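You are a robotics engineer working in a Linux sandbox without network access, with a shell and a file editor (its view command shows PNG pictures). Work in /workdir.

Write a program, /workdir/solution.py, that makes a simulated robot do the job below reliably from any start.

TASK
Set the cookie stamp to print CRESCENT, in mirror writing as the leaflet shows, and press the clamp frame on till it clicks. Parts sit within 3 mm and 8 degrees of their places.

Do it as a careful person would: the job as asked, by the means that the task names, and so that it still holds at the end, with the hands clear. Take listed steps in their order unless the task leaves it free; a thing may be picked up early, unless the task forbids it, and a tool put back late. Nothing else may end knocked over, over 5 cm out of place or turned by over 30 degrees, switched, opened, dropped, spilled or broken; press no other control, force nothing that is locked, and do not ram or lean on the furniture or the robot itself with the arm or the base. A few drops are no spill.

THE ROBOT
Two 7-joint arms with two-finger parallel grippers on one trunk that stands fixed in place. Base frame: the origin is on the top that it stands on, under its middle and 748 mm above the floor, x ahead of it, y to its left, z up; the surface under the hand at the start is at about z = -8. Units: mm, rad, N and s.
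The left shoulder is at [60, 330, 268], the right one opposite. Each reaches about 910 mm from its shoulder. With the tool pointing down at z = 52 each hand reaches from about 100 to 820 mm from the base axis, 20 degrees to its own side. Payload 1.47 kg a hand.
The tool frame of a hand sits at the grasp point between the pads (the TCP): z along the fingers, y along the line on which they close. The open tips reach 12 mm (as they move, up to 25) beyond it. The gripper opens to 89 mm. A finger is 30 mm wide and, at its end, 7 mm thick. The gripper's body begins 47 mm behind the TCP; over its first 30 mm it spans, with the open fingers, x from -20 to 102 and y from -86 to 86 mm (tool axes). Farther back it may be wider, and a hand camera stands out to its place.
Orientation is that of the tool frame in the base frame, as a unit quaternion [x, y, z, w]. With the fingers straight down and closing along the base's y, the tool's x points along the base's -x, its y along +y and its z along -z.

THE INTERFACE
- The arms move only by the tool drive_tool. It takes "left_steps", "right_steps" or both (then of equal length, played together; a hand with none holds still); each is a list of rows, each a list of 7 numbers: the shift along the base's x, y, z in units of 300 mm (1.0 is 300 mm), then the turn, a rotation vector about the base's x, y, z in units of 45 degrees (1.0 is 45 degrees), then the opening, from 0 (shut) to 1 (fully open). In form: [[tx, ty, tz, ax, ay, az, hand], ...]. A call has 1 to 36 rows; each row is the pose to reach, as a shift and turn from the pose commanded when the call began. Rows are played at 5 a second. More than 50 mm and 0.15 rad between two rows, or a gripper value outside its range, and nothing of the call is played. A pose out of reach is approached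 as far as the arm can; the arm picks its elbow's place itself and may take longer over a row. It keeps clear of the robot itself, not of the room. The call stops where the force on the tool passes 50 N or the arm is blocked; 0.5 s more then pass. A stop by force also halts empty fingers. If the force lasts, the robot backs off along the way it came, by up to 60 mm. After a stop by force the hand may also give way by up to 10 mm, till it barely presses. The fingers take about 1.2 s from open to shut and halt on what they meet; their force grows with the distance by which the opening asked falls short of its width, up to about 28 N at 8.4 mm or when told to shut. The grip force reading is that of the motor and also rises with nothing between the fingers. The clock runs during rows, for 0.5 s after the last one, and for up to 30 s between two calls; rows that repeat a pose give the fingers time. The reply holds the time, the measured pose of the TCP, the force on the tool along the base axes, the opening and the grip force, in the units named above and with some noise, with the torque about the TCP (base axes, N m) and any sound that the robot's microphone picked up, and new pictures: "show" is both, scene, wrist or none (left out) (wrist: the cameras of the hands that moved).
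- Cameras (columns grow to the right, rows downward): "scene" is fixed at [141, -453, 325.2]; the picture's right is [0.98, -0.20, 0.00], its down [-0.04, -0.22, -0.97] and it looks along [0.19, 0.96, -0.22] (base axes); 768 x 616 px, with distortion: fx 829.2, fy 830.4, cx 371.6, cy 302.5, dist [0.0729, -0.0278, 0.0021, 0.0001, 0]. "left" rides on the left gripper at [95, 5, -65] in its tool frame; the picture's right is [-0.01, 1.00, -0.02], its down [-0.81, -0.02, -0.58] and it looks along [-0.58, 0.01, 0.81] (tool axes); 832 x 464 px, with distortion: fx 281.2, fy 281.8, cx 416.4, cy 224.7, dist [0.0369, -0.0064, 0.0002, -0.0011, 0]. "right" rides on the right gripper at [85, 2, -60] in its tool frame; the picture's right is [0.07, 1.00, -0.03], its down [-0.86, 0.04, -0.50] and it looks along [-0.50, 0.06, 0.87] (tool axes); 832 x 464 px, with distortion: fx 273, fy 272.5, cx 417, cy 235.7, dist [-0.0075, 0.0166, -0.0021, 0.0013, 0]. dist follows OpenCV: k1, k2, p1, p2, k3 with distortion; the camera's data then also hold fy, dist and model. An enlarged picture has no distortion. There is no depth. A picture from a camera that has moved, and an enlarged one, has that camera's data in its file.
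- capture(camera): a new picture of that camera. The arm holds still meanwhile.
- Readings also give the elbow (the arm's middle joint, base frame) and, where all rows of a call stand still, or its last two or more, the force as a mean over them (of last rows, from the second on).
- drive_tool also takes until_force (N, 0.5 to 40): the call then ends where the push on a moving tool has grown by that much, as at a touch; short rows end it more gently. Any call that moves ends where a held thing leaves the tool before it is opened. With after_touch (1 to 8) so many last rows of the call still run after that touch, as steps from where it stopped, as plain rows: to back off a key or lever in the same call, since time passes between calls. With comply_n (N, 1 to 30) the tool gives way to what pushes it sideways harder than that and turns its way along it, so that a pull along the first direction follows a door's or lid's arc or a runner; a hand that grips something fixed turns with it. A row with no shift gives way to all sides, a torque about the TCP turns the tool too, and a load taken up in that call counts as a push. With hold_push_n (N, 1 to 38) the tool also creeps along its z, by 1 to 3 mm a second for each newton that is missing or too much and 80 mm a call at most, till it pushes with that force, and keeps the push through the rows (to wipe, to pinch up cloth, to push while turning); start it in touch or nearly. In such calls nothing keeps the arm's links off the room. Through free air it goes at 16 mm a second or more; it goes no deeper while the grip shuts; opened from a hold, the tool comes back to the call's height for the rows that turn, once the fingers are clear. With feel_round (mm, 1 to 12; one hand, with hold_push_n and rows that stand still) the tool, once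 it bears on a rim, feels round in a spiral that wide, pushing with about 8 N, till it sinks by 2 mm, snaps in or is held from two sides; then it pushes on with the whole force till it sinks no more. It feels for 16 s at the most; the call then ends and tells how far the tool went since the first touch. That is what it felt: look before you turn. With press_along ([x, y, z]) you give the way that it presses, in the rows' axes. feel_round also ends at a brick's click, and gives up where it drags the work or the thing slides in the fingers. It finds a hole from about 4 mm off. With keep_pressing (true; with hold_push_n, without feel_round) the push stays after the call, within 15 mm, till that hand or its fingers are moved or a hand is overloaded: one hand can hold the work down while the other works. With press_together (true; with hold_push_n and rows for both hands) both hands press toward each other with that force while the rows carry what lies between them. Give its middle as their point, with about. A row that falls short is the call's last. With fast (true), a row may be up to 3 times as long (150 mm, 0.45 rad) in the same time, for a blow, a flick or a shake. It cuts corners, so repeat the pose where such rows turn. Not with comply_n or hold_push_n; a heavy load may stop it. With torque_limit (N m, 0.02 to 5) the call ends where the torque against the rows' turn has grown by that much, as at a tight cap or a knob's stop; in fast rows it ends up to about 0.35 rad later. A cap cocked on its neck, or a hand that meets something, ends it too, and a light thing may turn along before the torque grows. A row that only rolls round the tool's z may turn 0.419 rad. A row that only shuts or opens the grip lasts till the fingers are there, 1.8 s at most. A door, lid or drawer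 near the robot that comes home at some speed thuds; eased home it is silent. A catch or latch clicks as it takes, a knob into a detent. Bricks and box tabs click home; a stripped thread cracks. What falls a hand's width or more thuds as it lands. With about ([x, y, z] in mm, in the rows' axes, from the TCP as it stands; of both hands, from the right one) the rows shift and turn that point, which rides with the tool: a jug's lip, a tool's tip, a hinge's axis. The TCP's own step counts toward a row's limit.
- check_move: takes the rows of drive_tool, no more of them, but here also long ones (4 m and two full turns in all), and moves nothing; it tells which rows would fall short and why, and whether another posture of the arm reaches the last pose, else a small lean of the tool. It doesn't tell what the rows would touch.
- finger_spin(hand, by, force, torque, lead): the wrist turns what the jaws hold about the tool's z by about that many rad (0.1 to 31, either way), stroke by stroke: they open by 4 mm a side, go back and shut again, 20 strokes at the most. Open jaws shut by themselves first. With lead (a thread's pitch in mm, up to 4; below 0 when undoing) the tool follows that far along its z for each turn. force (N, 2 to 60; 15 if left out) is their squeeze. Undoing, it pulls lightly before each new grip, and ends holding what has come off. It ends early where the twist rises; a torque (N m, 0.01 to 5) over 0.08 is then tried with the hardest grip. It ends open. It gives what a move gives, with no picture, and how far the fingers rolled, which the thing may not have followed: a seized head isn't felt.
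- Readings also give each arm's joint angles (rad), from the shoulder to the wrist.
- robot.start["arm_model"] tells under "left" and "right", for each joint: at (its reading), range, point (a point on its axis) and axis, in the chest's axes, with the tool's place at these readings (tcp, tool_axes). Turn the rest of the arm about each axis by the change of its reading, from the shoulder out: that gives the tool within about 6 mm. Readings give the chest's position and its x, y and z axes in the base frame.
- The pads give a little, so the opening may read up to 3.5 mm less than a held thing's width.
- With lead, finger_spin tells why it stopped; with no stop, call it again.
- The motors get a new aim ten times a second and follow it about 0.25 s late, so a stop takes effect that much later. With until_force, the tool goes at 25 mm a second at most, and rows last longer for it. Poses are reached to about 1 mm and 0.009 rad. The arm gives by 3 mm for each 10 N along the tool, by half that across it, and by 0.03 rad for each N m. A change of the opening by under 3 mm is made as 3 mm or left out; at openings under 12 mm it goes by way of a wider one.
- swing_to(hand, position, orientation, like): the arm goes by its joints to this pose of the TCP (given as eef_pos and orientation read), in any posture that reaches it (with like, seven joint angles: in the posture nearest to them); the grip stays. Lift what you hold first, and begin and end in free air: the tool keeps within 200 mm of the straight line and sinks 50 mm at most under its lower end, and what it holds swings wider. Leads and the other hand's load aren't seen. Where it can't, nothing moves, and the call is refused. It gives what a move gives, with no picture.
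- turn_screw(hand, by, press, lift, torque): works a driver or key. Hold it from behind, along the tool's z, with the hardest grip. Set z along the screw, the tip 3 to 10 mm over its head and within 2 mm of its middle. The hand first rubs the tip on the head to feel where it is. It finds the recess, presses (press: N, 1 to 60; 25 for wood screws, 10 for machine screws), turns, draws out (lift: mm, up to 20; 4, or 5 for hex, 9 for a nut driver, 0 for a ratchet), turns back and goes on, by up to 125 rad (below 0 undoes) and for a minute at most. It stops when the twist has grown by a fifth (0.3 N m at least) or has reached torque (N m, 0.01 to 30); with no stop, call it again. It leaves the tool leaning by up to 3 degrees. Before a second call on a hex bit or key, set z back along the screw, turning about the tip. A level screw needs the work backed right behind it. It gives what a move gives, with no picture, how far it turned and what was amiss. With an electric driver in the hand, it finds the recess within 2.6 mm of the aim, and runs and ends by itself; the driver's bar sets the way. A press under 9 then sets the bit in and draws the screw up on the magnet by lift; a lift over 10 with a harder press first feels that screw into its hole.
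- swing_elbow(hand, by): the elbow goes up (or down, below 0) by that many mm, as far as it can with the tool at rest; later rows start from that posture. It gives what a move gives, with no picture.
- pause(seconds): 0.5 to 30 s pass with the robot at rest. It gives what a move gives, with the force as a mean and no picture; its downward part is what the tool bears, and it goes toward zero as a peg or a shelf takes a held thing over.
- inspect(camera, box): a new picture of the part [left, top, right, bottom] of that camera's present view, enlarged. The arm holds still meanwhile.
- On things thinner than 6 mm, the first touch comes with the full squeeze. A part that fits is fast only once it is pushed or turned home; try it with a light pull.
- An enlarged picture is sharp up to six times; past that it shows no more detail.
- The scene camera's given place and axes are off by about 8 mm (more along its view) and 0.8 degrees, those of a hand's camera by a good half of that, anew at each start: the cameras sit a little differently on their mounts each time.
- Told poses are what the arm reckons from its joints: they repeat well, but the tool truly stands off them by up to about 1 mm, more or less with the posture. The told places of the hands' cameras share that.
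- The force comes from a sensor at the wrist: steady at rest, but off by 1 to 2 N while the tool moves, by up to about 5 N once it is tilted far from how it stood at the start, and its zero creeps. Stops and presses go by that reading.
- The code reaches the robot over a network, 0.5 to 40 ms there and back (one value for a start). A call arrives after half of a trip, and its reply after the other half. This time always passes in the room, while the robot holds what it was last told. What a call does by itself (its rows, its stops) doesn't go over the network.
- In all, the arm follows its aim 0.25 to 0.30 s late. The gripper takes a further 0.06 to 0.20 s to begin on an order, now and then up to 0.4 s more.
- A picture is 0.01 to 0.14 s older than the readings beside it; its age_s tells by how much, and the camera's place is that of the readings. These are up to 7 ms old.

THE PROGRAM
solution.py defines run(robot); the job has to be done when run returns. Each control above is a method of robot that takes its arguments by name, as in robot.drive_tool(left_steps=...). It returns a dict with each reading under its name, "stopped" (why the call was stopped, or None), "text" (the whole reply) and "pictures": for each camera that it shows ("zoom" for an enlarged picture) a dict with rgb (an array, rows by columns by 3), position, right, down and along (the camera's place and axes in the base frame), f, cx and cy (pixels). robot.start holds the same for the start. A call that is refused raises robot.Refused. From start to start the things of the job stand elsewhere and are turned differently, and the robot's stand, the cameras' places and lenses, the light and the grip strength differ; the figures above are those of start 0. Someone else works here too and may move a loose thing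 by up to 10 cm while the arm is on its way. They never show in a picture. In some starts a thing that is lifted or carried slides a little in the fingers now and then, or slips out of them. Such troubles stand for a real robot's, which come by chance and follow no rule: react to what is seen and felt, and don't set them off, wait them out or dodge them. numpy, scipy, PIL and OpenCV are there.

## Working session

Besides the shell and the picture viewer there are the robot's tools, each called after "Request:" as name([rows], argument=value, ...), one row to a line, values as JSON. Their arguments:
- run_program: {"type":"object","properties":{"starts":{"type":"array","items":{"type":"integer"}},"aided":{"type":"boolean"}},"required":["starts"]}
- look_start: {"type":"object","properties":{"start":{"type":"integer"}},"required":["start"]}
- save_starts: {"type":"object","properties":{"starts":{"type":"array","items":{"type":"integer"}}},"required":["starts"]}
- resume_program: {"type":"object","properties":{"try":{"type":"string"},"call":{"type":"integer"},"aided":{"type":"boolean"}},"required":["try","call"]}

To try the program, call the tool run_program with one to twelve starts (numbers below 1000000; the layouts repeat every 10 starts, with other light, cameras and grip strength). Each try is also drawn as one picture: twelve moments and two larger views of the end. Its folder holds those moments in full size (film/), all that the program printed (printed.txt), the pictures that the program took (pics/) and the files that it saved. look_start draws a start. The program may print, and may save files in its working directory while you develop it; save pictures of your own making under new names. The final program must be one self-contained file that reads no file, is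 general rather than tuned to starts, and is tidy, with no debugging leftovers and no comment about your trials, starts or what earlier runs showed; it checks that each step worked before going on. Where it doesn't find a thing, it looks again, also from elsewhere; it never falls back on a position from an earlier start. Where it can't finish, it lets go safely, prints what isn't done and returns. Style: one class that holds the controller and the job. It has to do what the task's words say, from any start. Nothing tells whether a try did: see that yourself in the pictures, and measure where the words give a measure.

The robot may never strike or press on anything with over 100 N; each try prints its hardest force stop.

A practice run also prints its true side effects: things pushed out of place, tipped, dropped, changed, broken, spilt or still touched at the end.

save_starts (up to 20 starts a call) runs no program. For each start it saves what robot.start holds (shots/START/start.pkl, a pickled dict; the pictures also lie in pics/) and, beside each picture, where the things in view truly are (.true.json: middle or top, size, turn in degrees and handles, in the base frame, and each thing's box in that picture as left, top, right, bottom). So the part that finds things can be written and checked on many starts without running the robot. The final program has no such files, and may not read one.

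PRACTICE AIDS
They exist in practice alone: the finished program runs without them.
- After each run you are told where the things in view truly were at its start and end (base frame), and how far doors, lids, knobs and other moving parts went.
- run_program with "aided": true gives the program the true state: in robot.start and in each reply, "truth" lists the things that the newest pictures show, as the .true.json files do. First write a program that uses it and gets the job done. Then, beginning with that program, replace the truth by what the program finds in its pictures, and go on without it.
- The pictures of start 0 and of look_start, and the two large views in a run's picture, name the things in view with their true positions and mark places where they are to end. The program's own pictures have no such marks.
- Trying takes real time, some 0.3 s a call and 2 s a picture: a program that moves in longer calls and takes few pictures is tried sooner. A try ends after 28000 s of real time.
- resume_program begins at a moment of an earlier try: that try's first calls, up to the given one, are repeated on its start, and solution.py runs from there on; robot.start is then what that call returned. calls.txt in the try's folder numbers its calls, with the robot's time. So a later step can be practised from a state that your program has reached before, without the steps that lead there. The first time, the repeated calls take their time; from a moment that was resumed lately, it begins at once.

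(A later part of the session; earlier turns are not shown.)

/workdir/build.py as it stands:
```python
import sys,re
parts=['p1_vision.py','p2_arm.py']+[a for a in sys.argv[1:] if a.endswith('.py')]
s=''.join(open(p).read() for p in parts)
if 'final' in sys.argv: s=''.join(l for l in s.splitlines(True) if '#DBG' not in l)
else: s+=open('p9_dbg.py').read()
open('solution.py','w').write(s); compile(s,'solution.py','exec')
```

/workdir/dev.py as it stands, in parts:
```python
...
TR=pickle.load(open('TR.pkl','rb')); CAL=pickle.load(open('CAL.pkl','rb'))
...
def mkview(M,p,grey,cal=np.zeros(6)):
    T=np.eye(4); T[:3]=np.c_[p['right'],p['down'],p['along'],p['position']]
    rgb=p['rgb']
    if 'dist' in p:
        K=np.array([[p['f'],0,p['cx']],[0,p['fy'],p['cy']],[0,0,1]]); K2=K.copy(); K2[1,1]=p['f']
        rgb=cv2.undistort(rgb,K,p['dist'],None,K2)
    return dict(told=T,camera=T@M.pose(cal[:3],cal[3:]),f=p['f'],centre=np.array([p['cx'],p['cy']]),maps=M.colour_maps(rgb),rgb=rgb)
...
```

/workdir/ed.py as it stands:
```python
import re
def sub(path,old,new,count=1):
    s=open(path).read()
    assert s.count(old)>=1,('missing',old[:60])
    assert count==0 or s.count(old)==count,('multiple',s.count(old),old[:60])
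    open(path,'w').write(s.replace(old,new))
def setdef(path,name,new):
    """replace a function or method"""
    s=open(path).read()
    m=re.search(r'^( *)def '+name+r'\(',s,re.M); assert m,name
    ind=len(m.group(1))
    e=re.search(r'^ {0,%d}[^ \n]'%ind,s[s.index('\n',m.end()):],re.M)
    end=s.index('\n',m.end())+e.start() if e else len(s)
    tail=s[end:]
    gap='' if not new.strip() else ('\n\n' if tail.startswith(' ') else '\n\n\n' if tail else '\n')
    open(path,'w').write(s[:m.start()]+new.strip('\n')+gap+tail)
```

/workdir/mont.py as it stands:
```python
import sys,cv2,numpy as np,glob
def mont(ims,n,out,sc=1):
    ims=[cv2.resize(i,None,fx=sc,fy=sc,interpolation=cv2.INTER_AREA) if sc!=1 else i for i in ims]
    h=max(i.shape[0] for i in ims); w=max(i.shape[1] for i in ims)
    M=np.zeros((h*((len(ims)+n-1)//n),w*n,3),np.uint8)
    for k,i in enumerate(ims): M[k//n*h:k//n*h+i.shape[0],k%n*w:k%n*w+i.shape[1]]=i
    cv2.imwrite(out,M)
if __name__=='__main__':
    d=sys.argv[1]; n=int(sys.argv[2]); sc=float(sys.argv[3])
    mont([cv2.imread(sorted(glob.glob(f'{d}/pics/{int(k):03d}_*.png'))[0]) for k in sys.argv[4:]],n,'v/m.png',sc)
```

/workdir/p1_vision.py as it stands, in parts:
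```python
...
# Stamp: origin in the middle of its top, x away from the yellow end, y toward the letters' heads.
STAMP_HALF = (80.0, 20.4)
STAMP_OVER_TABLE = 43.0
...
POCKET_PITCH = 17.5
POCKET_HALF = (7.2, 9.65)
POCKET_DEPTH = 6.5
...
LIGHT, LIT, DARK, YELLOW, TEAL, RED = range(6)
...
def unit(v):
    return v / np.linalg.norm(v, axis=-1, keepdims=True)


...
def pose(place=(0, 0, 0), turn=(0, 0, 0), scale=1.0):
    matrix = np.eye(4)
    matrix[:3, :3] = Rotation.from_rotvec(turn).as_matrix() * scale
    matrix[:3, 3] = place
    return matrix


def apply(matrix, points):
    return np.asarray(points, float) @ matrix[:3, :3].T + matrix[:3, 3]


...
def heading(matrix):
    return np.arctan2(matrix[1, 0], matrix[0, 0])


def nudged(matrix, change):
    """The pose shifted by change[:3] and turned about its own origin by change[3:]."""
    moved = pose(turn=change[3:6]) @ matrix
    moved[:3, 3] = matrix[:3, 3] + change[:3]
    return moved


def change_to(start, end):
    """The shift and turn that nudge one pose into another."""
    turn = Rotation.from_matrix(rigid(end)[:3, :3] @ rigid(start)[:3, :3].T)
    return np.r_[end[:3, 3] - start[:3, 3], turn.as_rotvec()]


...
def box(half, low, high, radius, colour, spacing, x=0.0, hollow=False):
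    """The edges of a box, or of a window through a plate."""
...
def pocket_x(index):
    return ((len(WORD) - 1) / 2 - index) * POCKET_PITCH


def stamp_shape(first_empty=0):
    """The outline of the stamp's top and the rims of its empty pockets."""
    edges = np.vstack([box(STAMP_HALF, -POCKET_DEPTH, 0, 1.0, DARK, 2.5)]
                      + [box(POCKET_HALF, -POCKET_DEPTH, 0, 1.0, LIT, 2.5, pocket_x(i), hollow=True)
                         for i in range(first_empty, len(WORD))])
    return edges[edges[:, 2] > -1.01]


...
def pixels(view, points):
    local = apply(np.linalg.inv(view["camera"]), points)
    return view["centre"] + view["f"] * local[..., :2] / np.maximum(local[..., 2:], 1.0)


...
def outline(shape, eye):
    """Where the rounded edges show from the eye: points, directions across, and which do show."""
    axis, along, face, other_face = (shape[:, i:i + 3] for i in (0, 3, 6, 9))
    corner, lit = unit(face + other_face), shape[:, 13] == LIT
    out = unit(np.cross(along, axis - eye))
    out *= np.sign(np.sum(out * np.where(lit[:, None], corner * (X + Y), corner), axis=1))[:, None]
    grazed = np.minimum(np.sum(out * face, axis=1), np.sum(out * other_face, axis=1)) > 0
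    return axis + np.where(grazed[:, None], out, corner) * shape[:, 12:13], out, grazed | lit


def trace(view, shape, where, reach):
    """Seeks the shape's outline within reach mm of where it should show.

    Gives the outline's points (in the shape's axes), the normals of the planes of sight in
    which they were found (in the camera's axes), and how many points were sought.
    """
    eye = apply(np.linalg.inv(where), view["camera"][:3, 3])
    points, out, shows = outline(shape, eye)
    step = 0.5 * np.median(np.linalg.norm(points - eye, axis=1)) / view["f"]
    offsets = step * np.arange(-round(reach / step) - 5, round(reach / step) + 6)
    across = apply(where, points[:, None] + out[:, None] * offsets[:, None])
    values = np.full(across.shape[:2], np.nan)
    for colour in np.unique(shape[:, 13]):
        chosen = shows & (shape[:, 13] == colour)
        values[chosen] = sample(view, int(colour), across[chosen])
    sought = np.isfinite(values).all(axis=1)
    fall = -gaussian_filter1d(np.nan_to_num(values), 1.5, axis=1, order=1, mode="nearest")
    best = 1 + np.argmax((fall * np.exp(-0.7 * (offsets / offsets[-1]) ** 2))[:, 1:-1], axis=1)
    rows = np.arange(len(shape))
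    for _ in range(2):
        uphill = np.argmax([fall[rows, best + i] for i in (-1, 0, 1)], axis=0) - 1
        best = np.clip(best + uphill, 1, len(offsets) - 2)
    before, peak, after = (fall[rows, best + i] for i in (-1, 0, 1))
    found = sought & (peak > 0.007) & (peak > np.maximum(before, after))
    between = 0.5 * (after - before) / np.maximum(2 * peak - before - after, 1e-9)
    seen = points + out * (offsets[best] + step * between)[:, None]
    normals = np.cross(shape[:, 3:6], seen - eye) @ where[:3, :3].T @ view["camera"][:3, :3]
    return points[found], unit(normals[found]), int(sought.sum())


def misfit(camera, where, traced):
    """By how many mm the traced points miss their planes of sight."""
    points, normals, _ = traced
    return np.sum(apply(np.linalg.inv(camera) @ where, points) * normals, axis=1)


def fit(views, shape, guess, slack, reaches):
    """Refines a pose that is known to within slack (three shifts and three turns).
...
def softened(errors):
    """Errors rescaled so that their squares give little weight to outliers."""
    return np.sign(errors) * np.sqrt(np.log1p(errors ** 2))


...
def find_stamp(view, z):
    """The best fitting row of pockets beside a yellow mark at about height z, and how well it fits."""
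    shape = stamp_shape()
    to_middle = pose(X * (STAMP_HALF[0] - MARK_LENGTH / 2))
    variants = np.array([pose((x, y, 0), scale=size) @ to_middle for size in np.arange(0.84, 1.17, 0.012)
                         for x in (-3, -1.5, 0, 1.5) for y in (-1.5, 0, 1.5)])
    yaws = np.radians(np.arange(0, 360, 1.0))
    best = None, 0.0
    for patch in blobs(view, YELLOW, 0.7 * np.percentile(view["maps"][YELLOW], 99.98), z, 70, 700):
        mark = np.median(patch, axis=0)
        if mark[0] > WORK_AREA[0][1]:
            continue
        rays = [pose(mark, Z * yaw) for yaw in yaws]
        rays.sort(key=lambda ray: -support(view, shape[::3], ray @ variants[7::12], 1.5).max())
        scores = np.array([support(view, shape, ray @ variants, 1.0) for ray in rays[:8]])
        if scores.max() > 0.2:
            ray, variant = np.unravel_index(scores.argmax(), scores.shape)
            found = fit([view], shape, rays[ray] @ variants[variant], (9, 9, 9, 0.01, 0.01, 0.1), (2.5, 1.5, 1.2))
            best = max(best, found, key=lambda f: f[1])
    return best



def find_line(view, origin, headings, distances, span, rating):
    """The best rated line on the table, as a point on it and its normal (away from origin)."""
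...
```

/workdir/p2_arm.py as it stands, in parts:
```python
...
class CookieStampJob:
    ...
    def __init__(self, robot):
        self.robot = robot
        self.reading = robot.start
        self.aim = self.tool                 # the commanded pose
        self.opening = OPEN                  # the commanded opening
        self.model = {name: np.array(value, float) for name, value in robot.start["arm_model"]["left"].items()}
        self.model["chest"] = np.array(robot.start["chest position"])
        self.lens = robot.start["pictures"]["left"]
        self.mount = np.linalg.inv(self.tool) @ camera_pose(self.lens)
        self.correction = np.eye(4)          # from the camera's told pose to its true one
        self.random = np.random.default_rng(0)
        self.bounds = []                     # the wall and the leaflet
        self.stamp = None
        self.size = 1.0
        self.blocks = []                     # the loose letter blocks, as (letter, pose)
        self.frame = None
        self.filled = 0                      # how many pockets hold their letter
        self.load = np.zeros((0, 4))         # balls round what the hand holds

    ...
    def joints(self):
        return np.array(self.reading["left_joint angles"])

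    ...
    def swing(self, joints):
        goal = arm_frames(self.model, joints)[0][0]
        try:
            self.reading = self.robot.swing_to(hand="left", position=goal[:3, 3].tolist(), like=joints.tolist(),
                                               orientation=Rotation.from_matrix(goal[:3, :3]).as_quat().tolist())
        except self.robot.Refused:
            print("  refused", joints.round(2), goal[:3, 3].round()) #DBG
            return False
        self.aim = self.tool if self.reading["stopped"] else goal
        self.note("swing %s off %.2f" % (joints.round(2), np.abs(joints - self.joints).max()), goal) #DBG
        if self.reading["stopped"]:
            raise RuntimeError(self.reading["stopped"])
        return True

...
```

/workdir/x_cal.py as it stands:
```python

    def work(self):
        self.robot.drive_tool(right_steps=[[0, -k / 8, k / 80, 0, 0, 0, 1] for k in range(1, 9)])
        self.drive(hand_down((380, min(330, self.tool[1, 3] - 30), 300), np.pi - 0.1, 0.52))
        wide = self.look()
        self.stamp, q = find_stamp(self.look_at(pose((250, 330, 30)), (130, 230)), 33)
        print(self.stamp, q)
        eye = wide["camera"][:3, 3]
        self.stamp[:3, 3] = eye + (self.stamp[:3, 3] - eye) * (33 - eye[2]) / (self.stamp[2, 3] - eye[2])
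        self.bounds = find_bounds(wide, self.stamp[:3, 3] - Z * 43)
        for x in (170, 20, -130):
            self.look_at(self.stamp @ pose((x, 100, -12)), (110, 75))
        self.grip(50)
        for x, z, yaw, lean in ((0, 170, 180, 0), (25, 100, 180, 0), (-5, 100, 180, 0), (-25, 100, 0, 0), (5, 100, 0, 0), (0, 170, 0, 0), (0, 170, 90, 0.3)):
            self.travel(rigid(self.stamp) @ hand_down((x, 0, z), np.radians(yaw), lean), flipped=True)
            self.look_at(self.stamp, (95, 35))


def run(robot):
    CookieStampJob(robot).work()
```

View /workdir/v/m.png

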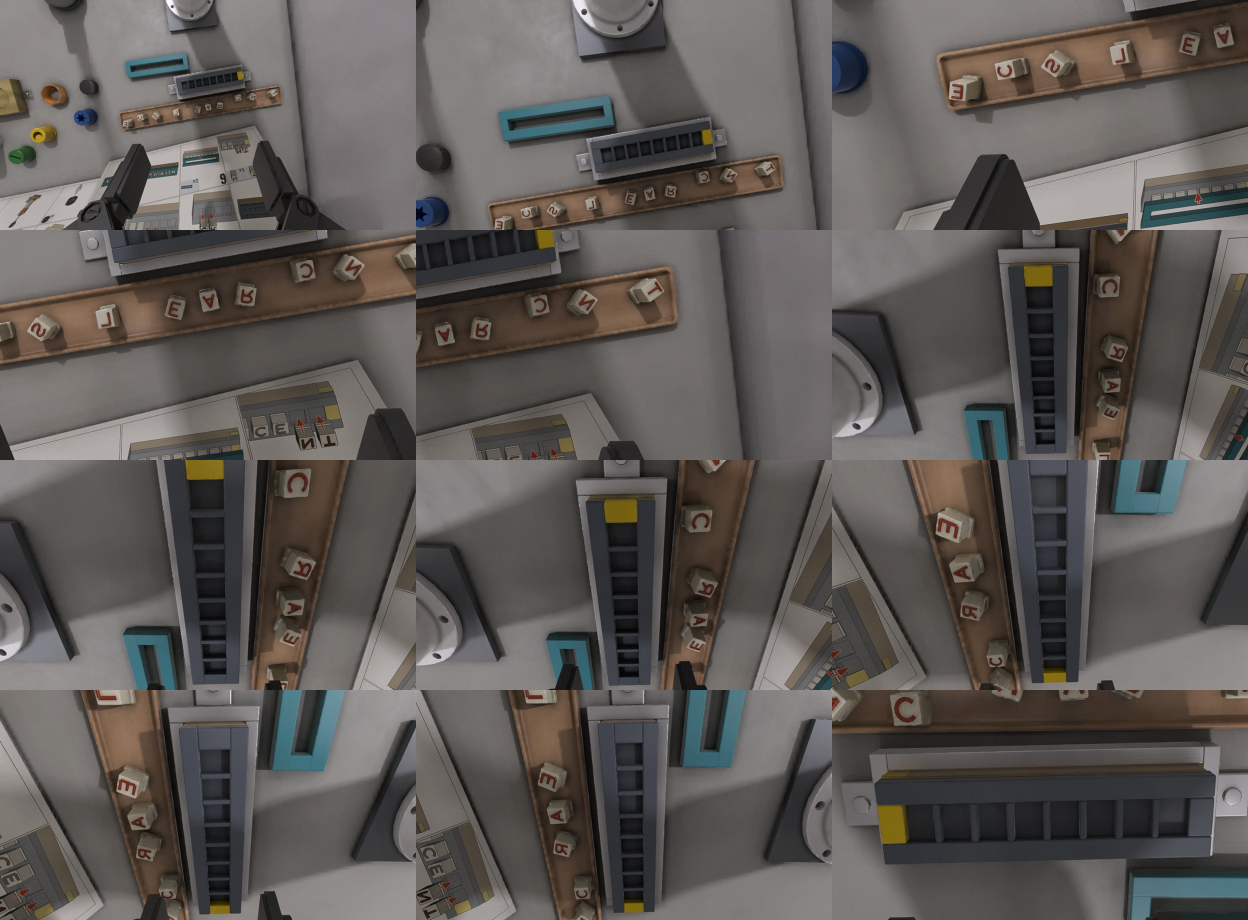

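```bash
cd /workdir && python3 - <<'E'
from ed import *
sub('p2_arm.py','''            print("  refused", joints.round(2), goal[:3, 3].round()) #DBG''','''            print("  refused", joints.round(2), goal[:3, 3].round(), sys.exc_info()[1]) #DBG''')
import pickle
st=pickle.load(open('shots/0/start.pkl','rb')); print(st['arm_model']['left'])
E
python3 build.py x_cal.py
```

```text
{'at': [-1.03481, -0.34243, 0.55292, 2.2232, 0.19024, 1.21894, 2.56686], 'range': [[-3.05433, 3.05433], [-2.02458, 2.05949], [-3.05433, 3.05433], [-0.05236, 3.15905], [-3.05433, 3.05433], [-1.65806, 3.10669], [-3.05433, 3.05433]], 'point': [[60.0, 330.0, 0.0], [60.0, 330.0, 0.0], [9.8, 245.4, 276.0], [54.9, 267.5, 291.0], [354.9, 444.1, 244.4], [354.9, 444.1, 244.4], [418.7, 485.3, 147.4]], 'axis': [[0.0, 0.0, -1.0], [-0.8597, 0.5107, 0.0], [0.1715, 0.2887, -0.9419], [-0.479, 0.8599, 0.1764], [-0.7882, -0.5097, 0.3448], [-0.5434, 0.8395, -0.0012], [-0.0005, 0.001, 1.0]], 'slides': [False, False, False, False, False, False, False], 'tcp': [418.8, 485.2, -2.4], 'tool_axes': [[-1.0, 0.0003, -0.0005], [0.0003, 1.0, -0.001], [0.0005, -0.001, -1.0]]}
```

Request:
run_program(starts=[17,4], aided=true)

```text
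start 17: the program ran to its end; ended at 39 s after 53 calls; force stops 0; side effects: none; picture: runs/009_start17/film.png
truly, at the start (base frame, mm): letter c block middle [309.0, 273.0, 10.0], turned 39.0 degrees; letter r block middle [259.0, 33.0, 10.0], turned 72.0 degrees; letter e block middle [266.0, -17.0, 10.0], turned -11.0 degrees; letter s block middle [296.0, 177.0, 10.0], turned 134.0 degrees; letter c block middle [338.0, 343.0, 10.0], turned 147.0 degrees; letter e block middle [319.0, 312.0, 10.0], turned -14.0 degrees; letter n block middle [330.0, 395.0, 10.0], turned 148.0 degrees; letter t block middle [284.0, 96.0, 10.0], turned -154.0 degrees; clamp frame middle [148.0, 44.0, -1.0], turned -74.0 degrees; leaflet middle [502.0, 161.0, 123.0], turned -114.0 degrees; stamp block middle [222.0, 231.0, 18.0], turned -100.0 degrees; letter a block middle [300.0, 212.0, 10.0], turned -98.0 degrees; letter l block middle [284.0, 128.0, 10.0], turned 79.0 degrees; letter tray middle [296.0, 191.0, -3.0], turned -101.0 degrees; star die middle [210.0, -147.0, 7.0], turned -121.0 degrees
truly, at the end (base frame, mm): letter c block middle [309.0, 273.0, 10.0], turned 39.0 degrees; letter r block middle [259.0, 33.0, 10.0], turned 72.0 degrees; letter e block middle [266.0, -17.0, 10.0], turned -11.0 degrees; letter s block middle [296.0, 177.0, 10.0], turned 134.0 degrees; letter c block middle [338.0, 343.0, 10.0], turned 147.0 degrees; letter e block middle [319.0, 312.0, 10.0], turned -14.0 degrees; letter n block middle [330.0, 395.0, 10.0], turned 148.0 degrees; letter t block middle [284.0, 96.0, 10.0], turned -154.0 degrees; clamp frame middle [148.0, 44.0, -1.0], turned -74.0 degrees; stamp block middle [222.0, 231.0, 18.0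], turned -100.0 degrees; letter a block middle [300.0, 212.0, 10.0], turned -98.0 degrees; letter tray middle [296.0, 191.0, -3.0], turned -101.0 degrees; letter l block middle [284.0, 128.0, 10.0], turned 79.0 degrees; leaflet middle [404.0, -382.0, 123.0], turned -115.0 degrees; leaflet middle [502.0, 161.0, 123.0], turned -114.0 degrees; crescent die middle [205.0, -246.0, 7.0], turned -129.0 degrees
    pic 11 work

start 4: the program ran to its end; ended at 40 s after 37 calls; force stops 0; side effects: none; picture: runs/009_start4/film.png
truly, at the start (base frame, mm): letter c block middle [311.0, 353.0, 7.0], turned 157.0 degrees; letter r block middle [347.0, 203.0, 7.0], turned -60.0 degrees; letter e block middle [280.0, 482.0, 7.0], turned -92.0 degrees; letter s block middle [346.0, 264.0, 7.0], turned -79.0 degrees; letter c block middle [280.0, 547.0, 7.0], turned 12.0 degrees; letter e block middle [324.0, 224.0, 7.0], turned 120.0 degrees; letter n block middle [292.0, 437.0, 7.0], turned -91.0 degrees; letter t block middle [264.0, 582.0, 7.0], turned 146.0 degrees; clamp frame middle [144.0, 148.0, -4.0], turned -102.0 degrees; leaflet middle [473.0, 436.0, 122.0], turned -80.0 degrees; star die middle [365.0, 50.0, 5.0], turned -113.0 degrees; crescent die middle [334.0, -26.0, 5.0], turned -54.0 degrees; hand wheel middle [284.0, 97.0, 0.0], turned -112.0 degrees; letter a block middle [306.0, 407.0, 7.0], turned -77.0 degrees; ribbon die middle [413.0, -121.0, 5.0], turned -58.0 degrees; nose collar middle [250.0, -56.0, 0.0], turned -84.0 degrees
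truly, at the end (base frame, mm): letter c block middle [311.0, 353.0, 7.0], turned 157.0 degrees; letter r block middle [347.0, 203.0, 7.0], turned -60.0 degrees; letter e block middle [280.0, 482.0, 7.0], turned -92.0 degrees; letter s block middle [346.0, 264.0, 7.0], turned -79.0 degrees; letter c block middle [280.0, 547.0, 7.0], turned 12.0 degrees; letter e block middle [324.0, 224.0, 7.0], turned 120.0 degrees; letter n block middle [292.0, 437.0, 7.0], turned -91.0 degrees; letter t block middle [264.0, 582.0, 7.0], turned 146.0 degrees; clamp frame middle [144.0, 148.0, -4.0], turned -102.0 degrees; stamp block middle [225.0, 417.0, 13.0], turned -79.0 degrees; letter a block middle [306.0, 407.0, 7.0], turned -77.0 degrees; letter tray middle [310.0, 386.0, -5.0], turned -80.0 degrees; letter l block middle [321.0, 321.0, 7.0], turned 100.0 degrees; leaflet middle [473.0, 436.0, 122.0], turned -80.0 degrees; press barrel middle [416.0, -198.0, 42.0], turned -123.0 degrees; chilled dough log middle [297.0, -290.0, 25.0], turned -169.0 degrees
    pic 11 work
```

```bash
cd /workdir && grep -hE "refus" runs/009_start*/trace.txt | cut -c1-420
```

```text
  refused [-0.6  -0.65  0.7   2.55 -2.69 -1.15 -1.95] [227. 239. 203.] it found no way there; nothing moved
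  refused [-0.55 -0.62  0.68  2.55 -2.72 -1.13 -1.9 ] [227. 239. 203.] it found no way there; nothing moved
  refused [-0.54 -0.62  0.67  2.55 -2.73 -1.13 -1.89] [227. 239. 203.] it found no way there; nothing moved
  refused [-0.56 -0.48  0.68  2.67 -2.73 -0.85 -0.36] [243. 259. 137.] it found no way there; nothing moved
  refused [-0.65 -0.49  0.74  2.67 -2.69 -0.86  0.  ] [245. 260. 136.] it found no way there; nothing moved
  refused [-0.56 -0.62  0.68  2.55 -2.72 -1.14  1.23] [227. 239. 203.] it found no way there; nothing moved
  refused [-0.54 -0.61  0.67  2.55 -2.73 -1.13  1.25] [227. 239. 203.] it found no way there; nothing moved
  refused [-0.54 -0.61  0.67  2.55 -2.73 -1.13  1.25] [227. 239. 203.] it found no way there; nothing moved
  refused [-0.51 -0.6   0.65  2.55 -2.75 -1.12  1.28] [227. 239. 203.] it found no way there; nothing moved
  refused [-0.64 -0.66  0.72  2.56 -2.68 -1.16  1.17] [227. 239. 203.] it found no way there; nothing moved
  refused [-0.68 -0.69  0.74  2.56 -2.65 -1.17  1.13] [227. 239. 203.] it found no way there; nothing moved
  refused [-0.37 -0.92  0.46  2.73 -2.64 -1.02  2.73] [227. 239. 203.] it found no way there; nothing moved
  refused [-0.37 -0.92  0.46  2.73 -2.64 -1.02  2.73] [227. 239. 203.] it found no way there; nothing moved
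  refused [-0.45 -0.96  0.48  2.74 -2.59 -1.05  2.65] [227. 239. 203.] it found no way there; nothing moved
```

```bash
cd /workdir && cat >> dev.py <<'E'
def load(run,M,which=None):
    d=glob.glob(f'runs/{run}')[0]; L=pickle.load(open(d+'/log.pkl','rb')); fs=sorted(glob.glob(d+'/pics/*_zoom.png'),key=lambda f:int(f.split('/')[-1].split('_')[0]))
    out=[]
    for i,(e,f) in enumerate(zip(L,fs)):
        if which is not None and i not in which and e['tag'] not in which: continue
        p={k:(np.array(v) if isinstance(v,list) else v) for k,v in e['pic'].items()}; p['rgb']=cv2.imread(f)[...,::-1].copy()
        v=mkview(M,p,None); v['camera']=v['told']@e['correction']; v.update(e=e,i=i,file=f); out.append(v)
    return out
def tpose(M,t,z=1,k=1): return M.pose([*t['centre'][:2],t['foot_top_z'][z]],M.Z*np.radians(t['yaw']),k)
E
cat > t3.py <<'E'
from dev import *
import p1_vision as M, time
D={}
for run in ('008_start0','008_start5','008_start7','008_start9','009_start17','009_start4'):
    s=int(run.split('start')[1]); V=load(run,M); V=[V[1]]+V[5:]
    T=[t for t in TR[s%10] if t['name']=='stamp block'][0]
    t0=time.time(); F=[M.find_stamp(v,33) for v in V]
    print(run,[round(f[1],2) for f in F],round(time.time()-t0,1),end=' ')
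    V,F=zip(*[(v,f[0]) for v,f in zip(V,F) if f[1]>.5])
    tr=[M.trace(v,M.stamp_shape(),f,1) for v,f in zip(V,F)]
    def res(x):
        W=M.pose(x[6:9],M.Z*x[9],x[10]); C=M.pose(x[:3],x[3:6])
        return np.r_[M.softened(np.concatenate([M.misfit(v['told']@C,W,t) for v,t in zip(V,tr)])/.3),x[:3]/3,x[3:6]/.007]
    x=least_squares(res,np.r_[np.zeros(6),F[0][:3,3],M.heading(F[0]),1],x_scale='jac').x
    W=M.pose(x[6:9],M.Z*x[9],x[10]); C=M.pose(x[:3],x[3:6])
    print(x[:3],x[3:6]*1000,'err',x[6:9]-[*T['centre'][:2],T['foot_top_z'][1]],round(np.degrees(x[9])-T['yaw'],1),round(160*x[10]-T['size'][0],1),np.array([np.median(abs(M.misfit(v['told']@C,W,t))) for v,t in zip(V,tr)]))
    D[run]=x
pickle.dump(D,open('X.pkl','wb'))
E
python3 t3.py
```

```text
008_start0 [np.float64(0.74), np.float64(0.87), np.float64(0.87), np.float64(0.84), np.float64(0.79), np.float64(0.81), np.float64(0.82), np.float64(0.86)] 2.4 [ 0.33 -2.95 -0.57] [ 1.11 -3.59  0.26] err [-0.48 -0.38 -0.31] 0.0 -0.8 [0.26 0.27 0.24 0.23 0.23 0.41 0.26 0.21]
008_start5 [np.float64(0.85), np.float64(0.88), np.float64(0.82), np.float64(0.87), np.float64(0.92), np.float64(0.92), np.float64(0.91), np.float64(0.89)] 2.4 [-7.62 -1.77 -4.59] [-6.78  4.68  0.48] err [-0.12 -0.65 -0.62] 0.4 0.3 [0.19 0.23 0.24 0.27 0.23 0.23 0.24 0.14]
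008_start7 [np.float64(0.97), np.float64(0.87), 0.0, np.float64(0.89), np.float64(0.82), np.float64(0.83)] 1.5 [-1.16  0.66  4.8 ] [-4.18 14.52 -5.45] err [-0.14  0.35 -1.93] 0.7 -1.0 [0.14 0.22 0.18 0.24 0.23]
008_start9 [np.float64(0.86), np.float64(0.9), 0.0, np.float64(0.9), np.float64(0.86), np.float64(0.87), np.float64(0.92), np.float64(0.89)] 2.0 [ 2.   -3.6   1.92] [6.75 3.99 9.16] err [ 0.4  -0.01 -0.67] 0.4 -0.2 [0.12 0.2  0.34 0.23 0.27 0.22 0.12]
009_start17 [np.float64(0.99), np.float64(0.89), np.float64(0.89), np.float64(0.88), np.float64(0.86), np.float64(0.87), np.float64(0.91), np.float64(0.9)] 2.2 [-6.07 -3.19 -6.45] [ 2.47 -0.36 -5.86] err [ 0.12  0.09 -0.86] 0.4 -0.3 [0.11 0.25 0.23 0.23 0.26 0.28 0.24 0.15]
009_start4 [np.float64(0.94), np.float64(0.93), np.float64(0.9), np.float64(0.9), np.float64(0.83), np.float64(0.89), np.float64(0.93), np.float64(0.88)] 2.3 [ 3.03 -4.25 -3.35] [ 4.57  2.27 -1.89] err [ 0.47  0.46 -0.5 ] 0.2 -0.4 [0.12 0.21 0.2  0.15 0.19 0.24 0.21 0.13]
```

```bash
cd /workdir && cat > t4.py <<'E'
from dev import *
import p1_vision as M
D=pickle.load(open('X.pkl','rb')); ims=[]
for run in ('008_start0','009_start4'):
    x=D[run]; W=M.pose(x[6:9],M.Z*x[9],x[10]); C=M.pose(x[:3],x[3:6])
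    for v in load(run,M,(7,9)):
        v['camera']=v['told']@C
        big=dict(v,rgb=cv2.resize(v['rgb'],None,fx=2,fy=2,interpolation=cv2.INTER_CUBIC))
        im=(255*(big['rgb'][...,::-1]/255.)**.55).astype(np.uint8).copy()
        t=M.trace(v,M.stamp_shape(),W,1); e=M.misfit(v['camera'],W,t)
        for uv,q in zip(M.pixels(v,M.apply(W,t[0])),e): cv2.circle(im,tuple(((uv*2+.5)*16).astype(int).tolist()),16,(0,255,0) if abs(q)<.25 else (255,0,255),-1,cv2.LINE_AA,4)
        ims.append(im[:,632:1032])
mont(ims,4,'v/m.png')
E
python3 t4.py
```

```text
(no output)
```

View /workdir/v/m.png

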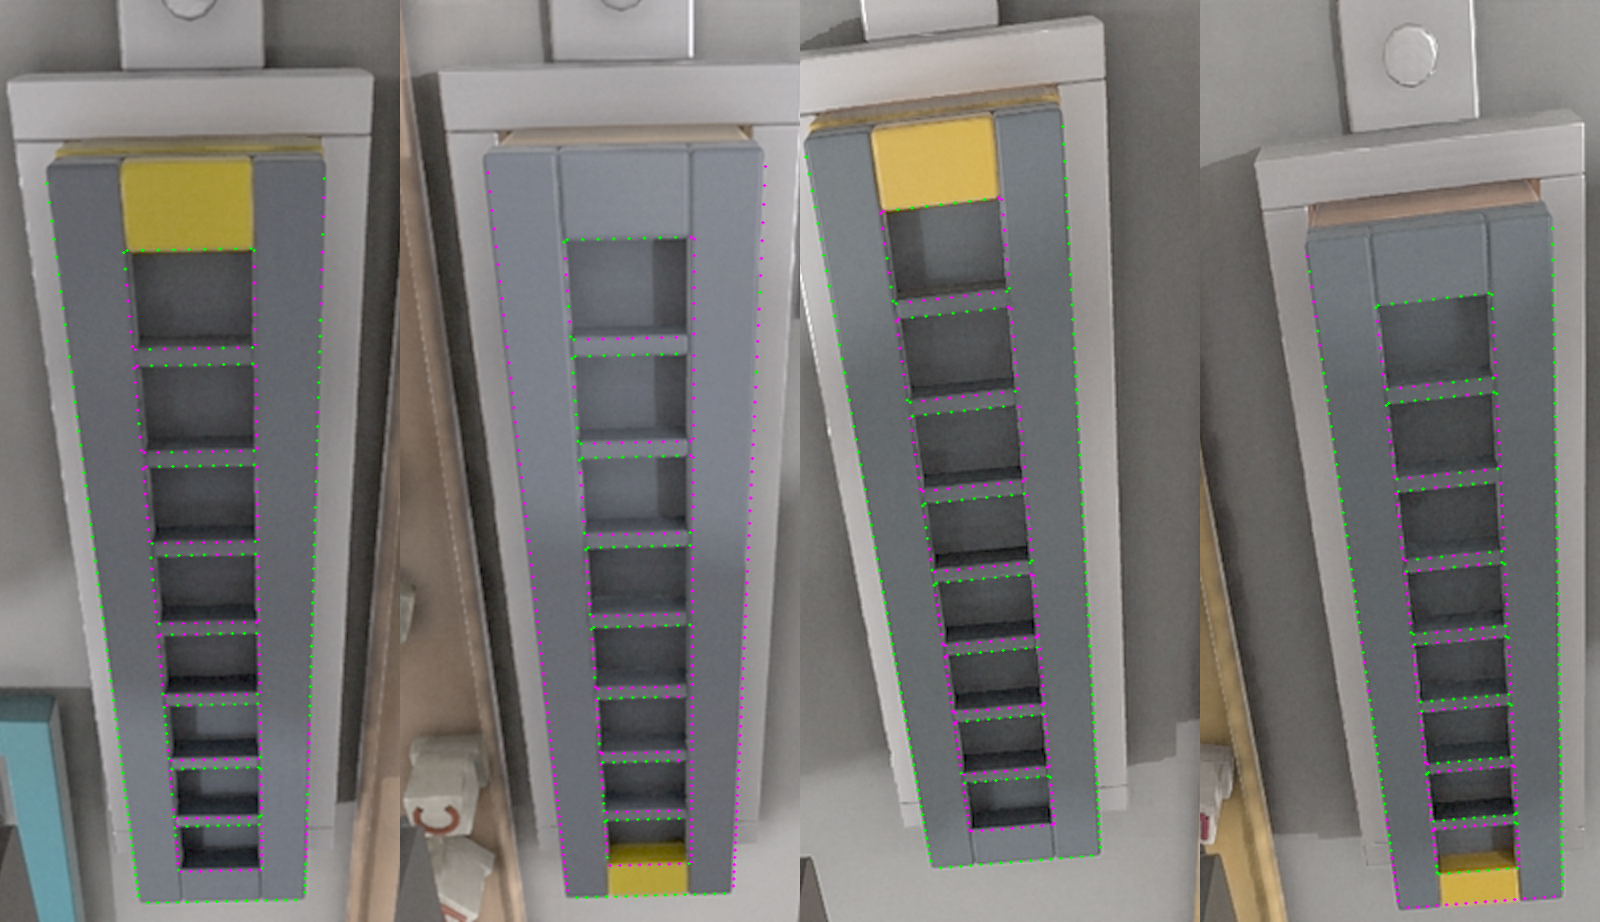

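```bash
cd /workdir && cat > dimfit.py <<'E'
from dev import *
import inspect
def mktrace(M):
    src=inspect.getsource(M.trace).replace('def trace','def trace2').replace('int(sought.sum())','found')
    exec(src,M.__dict__); return M.trace2
def dimfit(M,items,shapefn,p0,slack,reach=.8,its=4,prior=None,tol=.12):
    """items: list of [views,key,pose]; shapefn(p,key)"""
    T=mktrace(M); p=np.array(p0,float); prior=np.ones(len(p))*1. if prior is None else np.array(prior)
    for it in range(its):
        H=np.diag(1/prior**2); g=(p-p0)/prior**2; allr=[]
        for item in items:
            views,key,W=item; sh=shapefn(p,key)
            W,q=M.fit(views,sh,W,slack,(reach*1.5,reach,reach*.7)); item[2]=W
            Jp=[];Jw=[];R=[]
            for v in views:
                sh=shapefn(p,key)
                pts,n,found=T(v,sh,W,reach); r=M.misfit(v['camera'],W,(pts,n,0)); eye=M.apply(np.linalg.inv(W),v['camera'][:3,3])
                cols=[]
                for j in range(len(p)):
                    d=np.zeros(len(p)); d[j]=1e-5; s2=shapefn(p+d,key)
                    if len(s2)!=len(sh): d=-d; s2=shapefn(p+d,key)
                    cols.append(np.clip((M.misfit(v['camera'],W,(M.outline(s2,eye)[0][found],n,0))-r)/d[j],-20,20) if len(s2)==len(sh) else r*0)
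                Jp.append(np.array(cols).T); R.append(r)
                Jw.append(np.array([(M.misfit(v['camera'],M.nudged(W,d*1e-5),(pts,n,0))-r)/1e-5 for d in np.diag(slack)]).T)
            Jp,Jw,R=np.vstack(Jp),np.vstack(Jw),np.concatenate(R); w=1/(tol**2+R**2)
            A=Jw.T*w@Jw+4*np.eye(6); B=Jw.T*w@Jp
            H+=Jp.T*w@Jp-B.T@np.linalg.solve(A,B); g+=Jp.T*w@R-B.T@np.linalg.solve(A,Jw.T*w@R); allr.append(np.median(abs(R)))
        p=p-1.3*np.linalg.solve(H,g); print(it,np.round(p,2),np.round(np.mean(allr),3))
    return p
E
cat > t5.py <<'E'
from dimfit import *
import p1_vision as M
D=pickle.load(open('X.pkl','rb')); items=[]; W0=[]
for run,x in D.items():
    W=M.pose(x[6:9],M.Z*x[9],x[10]); C=M.pose(x[:3],x[3:6])
    for v in load(run,M,range(5,12)):
        v['camera']=v['told']@C; items.append([[v],run,W]); W0.append(W)
ANG=[1.]
def outline(shape, eye):
    axis, along, face, other_face = (shape[:, i:i + 3] for i in (0, 3, 6, 9))
    corner, lit = M.unit(face + other_face), shape[:, 13] == M.LIT
    out = M.unit(np.cross(along, axis - eye))
    out *= np.sign(np.sum(out * np.where(lit[:, None], corner * (M.X + M.Y), corner), axis=1))[:, None]
    grazed = np.minimum(np.sum(out * face, axis=1), np.sum(out * other_face, axis=1)) > 0
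    return axis + np.where(grazed[:, None], out, M.unit(corner*[1,1,ANG[0]])) * shape[:, 12:13], out, grazed | lit
M.outline=outline
def shp(p,key):
    ANG[0]=p[5]
    e=np.vstack([M.box(p[:2],-6.5,0,p[4],M.DARK,2.5)]+[M.box(p[2:4],-6.5,0,p[6],M.LIT,2.5,M.pocket_x(i),hollow=True) for i in range(8)])
    return e[e[:,2]>-max(p[4],p[6])-.01]
p=dimfit(M,items,shp,[80,20.4,7.2,9.65,1,1,1],(3,3,3,.003,.003,.02),its=6,prior=[1,1,1,1,.1,1,.1])
for it,W in zip(items,W0): print(it[1],it[0][0]['i'],M.change_to(W,it[2])*[1,1,1,1e3,1e3,1e3])
E
python3 t5.py
```

```text
0 [80.31 20.53  7.17  9.71  1.5   0.42  1.05] 0.156
1 [80.38 20.57  7.21  9.68  1.63  0.28  0.87] 0.091
2 [80.38 20.59  7.22  9.62  1.54  0.21  0.73] 0.078
3 [80.34 20.58  7.21  9.55  1.45  0.23  0.73] 0.074
4 [80.25 20.57  7.21  9.5   1.25  0.2   0.7 ] 0.072
5 [80.15 20.55  7.21  9.46  1.07  0.22  0.75] 0.068
008_start0 5 [-0.12 -0.32 -0.28 -2.27 -0.31  0.09]
008_start0 6 [ 0.14 -0.23 -0.3  -0.76 -0.63 -0.18]
008_start0 7 [ 0.11 -0.23 -0.4  -0.59 -1.12  0.09]
008_start0 8 [-0.1   0.14 -0.11 -1.56 -1.58  0.12]
008_start0 9 [ 0.53  0.   -0.   -0.65  1.1   0.66]
008_start0 10 [ 0.04  0.17 -0.01  0.82 -0.78  0.19]
008_start0 11 [ 0.09 -0.03  0.42 -0.84  7.8   0.77]
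008_start5 5 [ 0.02 -0.3  -0.63 -4.8  -2.07  1.05]
008_start5 6 [ 0.05 -0.03 -0.08 -2.09 -0.88  0.45]
008_start5 7 [-0.17 -0.18 -0.22 -2.81 -1.43  0.76]
008_start5 8 [-0.    0.31 -0.19 -1.82 -4.34  1.25]
008_start5 9 [-0.02  0.19 -0.23 -1.31 -4.27  1.29]
008_start5 10 [ 0.12  0.2  -0.26 -0.2  -2.59  1.66]
008_start5 11 [ 0.12 -0.2  -0.    2.29 -7.19 -0.2 ]
008_start7 5 [-0.22  0.34  1.17  5.35 -7.52  1.85]
008_start7 6 [-0.11 -0.2   0.17  1.14 -7.75  1.44]
008_start7 7 [-0.06 -0.18 -0.07 -0.44 -6.78  0.54]
008_start7 8 [ 0.11  0.32 -0.26  1.19 -1.57  0.69]
008_start7 9 [ 0.06  0.16 -0.39  1.57 -3.79  0.68]
008_start9 5 [ 0.21  0.04  0.02 -0.31 -1.56 -0.18]
008_start9 6 [-0.39  0.07  0.3   1.23 -1.6  -0.24]
008_start9 7 [-0.29  0.05  0.57 -0.78 -1.01 -0.07]
008_start9 8 [-0.01  0.26  0.09 -3.47 -4.29 -0.58]
008_start9 9 [-0.15  0.05  0.29 -1.18 -2.95 -0.57]
008_start9 10 [ 0.03  0.28 -0.31 -1.76 -2.53 -0.46]
008_start9 11 [ 0.13 -0.    0.03 -3.81  0.49  0.67]
009_start17 5 [-0.11 -0.28  0.1   1.37 -3.29  0.17]
009_start17 6 [ 0.09 -0.05  0.13  2.68 -3.3  -0.12]
009_start17 7 [ 0.24 -0.09  0.11  2.21 -4.67 -0.29]
009_start17 8 [ 0.    0.13  0.31 -5.42 -5.15 -0.87]
009_start17 9 [ 0.18  0.15  0.05 -1.57 -5.2   0.67]
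009_start17 10 [ 0.15  0.08 -0.05 -2.38 -3.01  0.56]
009_start17 11 [ 0.12 -0.14  0.13  4.33 10.59  0.03]
009_start4 5 [ 0.34 -0.22 -0.5  -1.4  -1.53 -0.49]
009_start4 6 [ 0.08 -0.28 -0.19 -0.98 -2.63  0.16]
009_start4 7 [-0.05 -0.   -0.24 -1.3  -3.92 -0.12]
009_start4 8 [-0.03  0.16 -0.36  4.16 -0.14 -0.45]
009_start4 9 [ 0.05  0.21 -0.05  4.59  0.55 -0.45]
009_start4 10 [-0.15  0.26 -0.45  4.69  0.22 -0.24]
009_start4 11 [ 0.09  0.07  0.18 -1.16  8.26  0.12]
```

```bash
cd /workdir && python3 - <<'E'
from ed import *
sub('p1_vision.py','STAMP_HALF = (80.0, 20.4)','STAMP_HALF = (80.1, 20.55)')
sub('p1_vision.py','POCKET_HALF = (7.2, 9.65)','POCKET_HALF = (7.2, 9.45)')
sub('p1_vision.py','box(POCKET_HALF, -POCKET_DEPTH, 0, 1.0, LIT','box(POCKET_HALF, -POCKET_DEPTH, 0, 0.75, LIT')
sub('p1_vision.py','''    return axis + np.where(grazed[:, None], out, corner) * shape[:, 12:13], out, grazed | lit''',
'''    shading_line = unit(corner * (1, 1, 0.22))
    return axis + np.where(grazed[:, None], out, shading_line) * shape[:, 12:13], out, grazed | lit''')
sub('p1_vision.py','''    return best



def find_line''','''    return best


def find_line''')
E
python3 t3.py | sed 's/np.float64//g'
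cat > t6.py <<'E'
from dev import *
import p1_vision as M
D=pickle.load(open('X.pkl','rb')); ims=[]
for run in D:
    v=load(run,M,(3,))[0]
    ims+=[v['rgb'][...,::-1],cv2.applyColorMap(np.clip(v['maps'][M.RED]*128,0,255).astype(np.uint8),cv2.COLORMAP_JET)]
mont(ims,4,'v/m.png',.5)
E
python3 t6.py
```

```text
008_start0 [(0.91), (0.99), (0.96), (0.97), (0.98), (1.0), (0.99), (0.83)] 2.3 [ 0.35 -2.49 -1.5 ] [ 2.05 -3.49 -0.78] err [-0.42 -0.39  0.15] 0.1 -0.4 [0.18 0.15 0.07 0.09 0.11 0.29 0.09 0.2 ]
008_start5 [(0.88), (0.99), (0.96), (0.99), (0.93), (0.94), (0.94), (0.88)] 2.4 [-7.45 -1.55 -5.26] [-6.36  3.92  1.12] err [-0.11 -0.65 -0.29] 0.4 0.5 [0.18 0.09 0.13 0.12 0.11 0.12 0.11 0.2 ]
008_start7 [(0.83), (0.96), 0.0, (0.94), (0.93), (0.94)] 1.6 [-0.99  0.7   3.96] [-5.01 13.77 -2.19] err [-0.18  0.33 -1.5 ] 0.6 -0.7 [0.14 0.14 0.11 0.1  0.1 ]
008_start9 [(0.83), (0.99), 0.0, (0.98), (0.97), (0.99), (0.99), (0.94)] 2.1 [ 2.06 -3.69  1.83] [6.52 3.52 9.73] err [ 0.46  0.03 -0.5 ] 0.3 -0.2 [0.21 0.12 0.28 0.07 0.13 0.08 0.19]
009_start17 [(0.85), (0.98), (0.93), (0.96), (0.92), (0.94), (0.98), (0.87)] 2.3 [-6.15 -2.96 -6.99] [ 2.71 -0.09 -4.49] err [ 0.22  0.08 -0.31] 0.4 -0.3 [0.11 0.13 0.08 0.11 0.11 0.11 0.09 0.15]
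009_start4 [(0.91), (0.99), (0.97), (0.99), (0.96), (0.98), (0.98), (0.91)] 2.3 [ 3.   -3.88 -4.11] [ 4.96  2.37 -3.28] err [0.5  0.47 0.05] 0.2 -0.2 [0.11 0.16 0.09 0.11 0.07 0.09 0.07 0.13]
```

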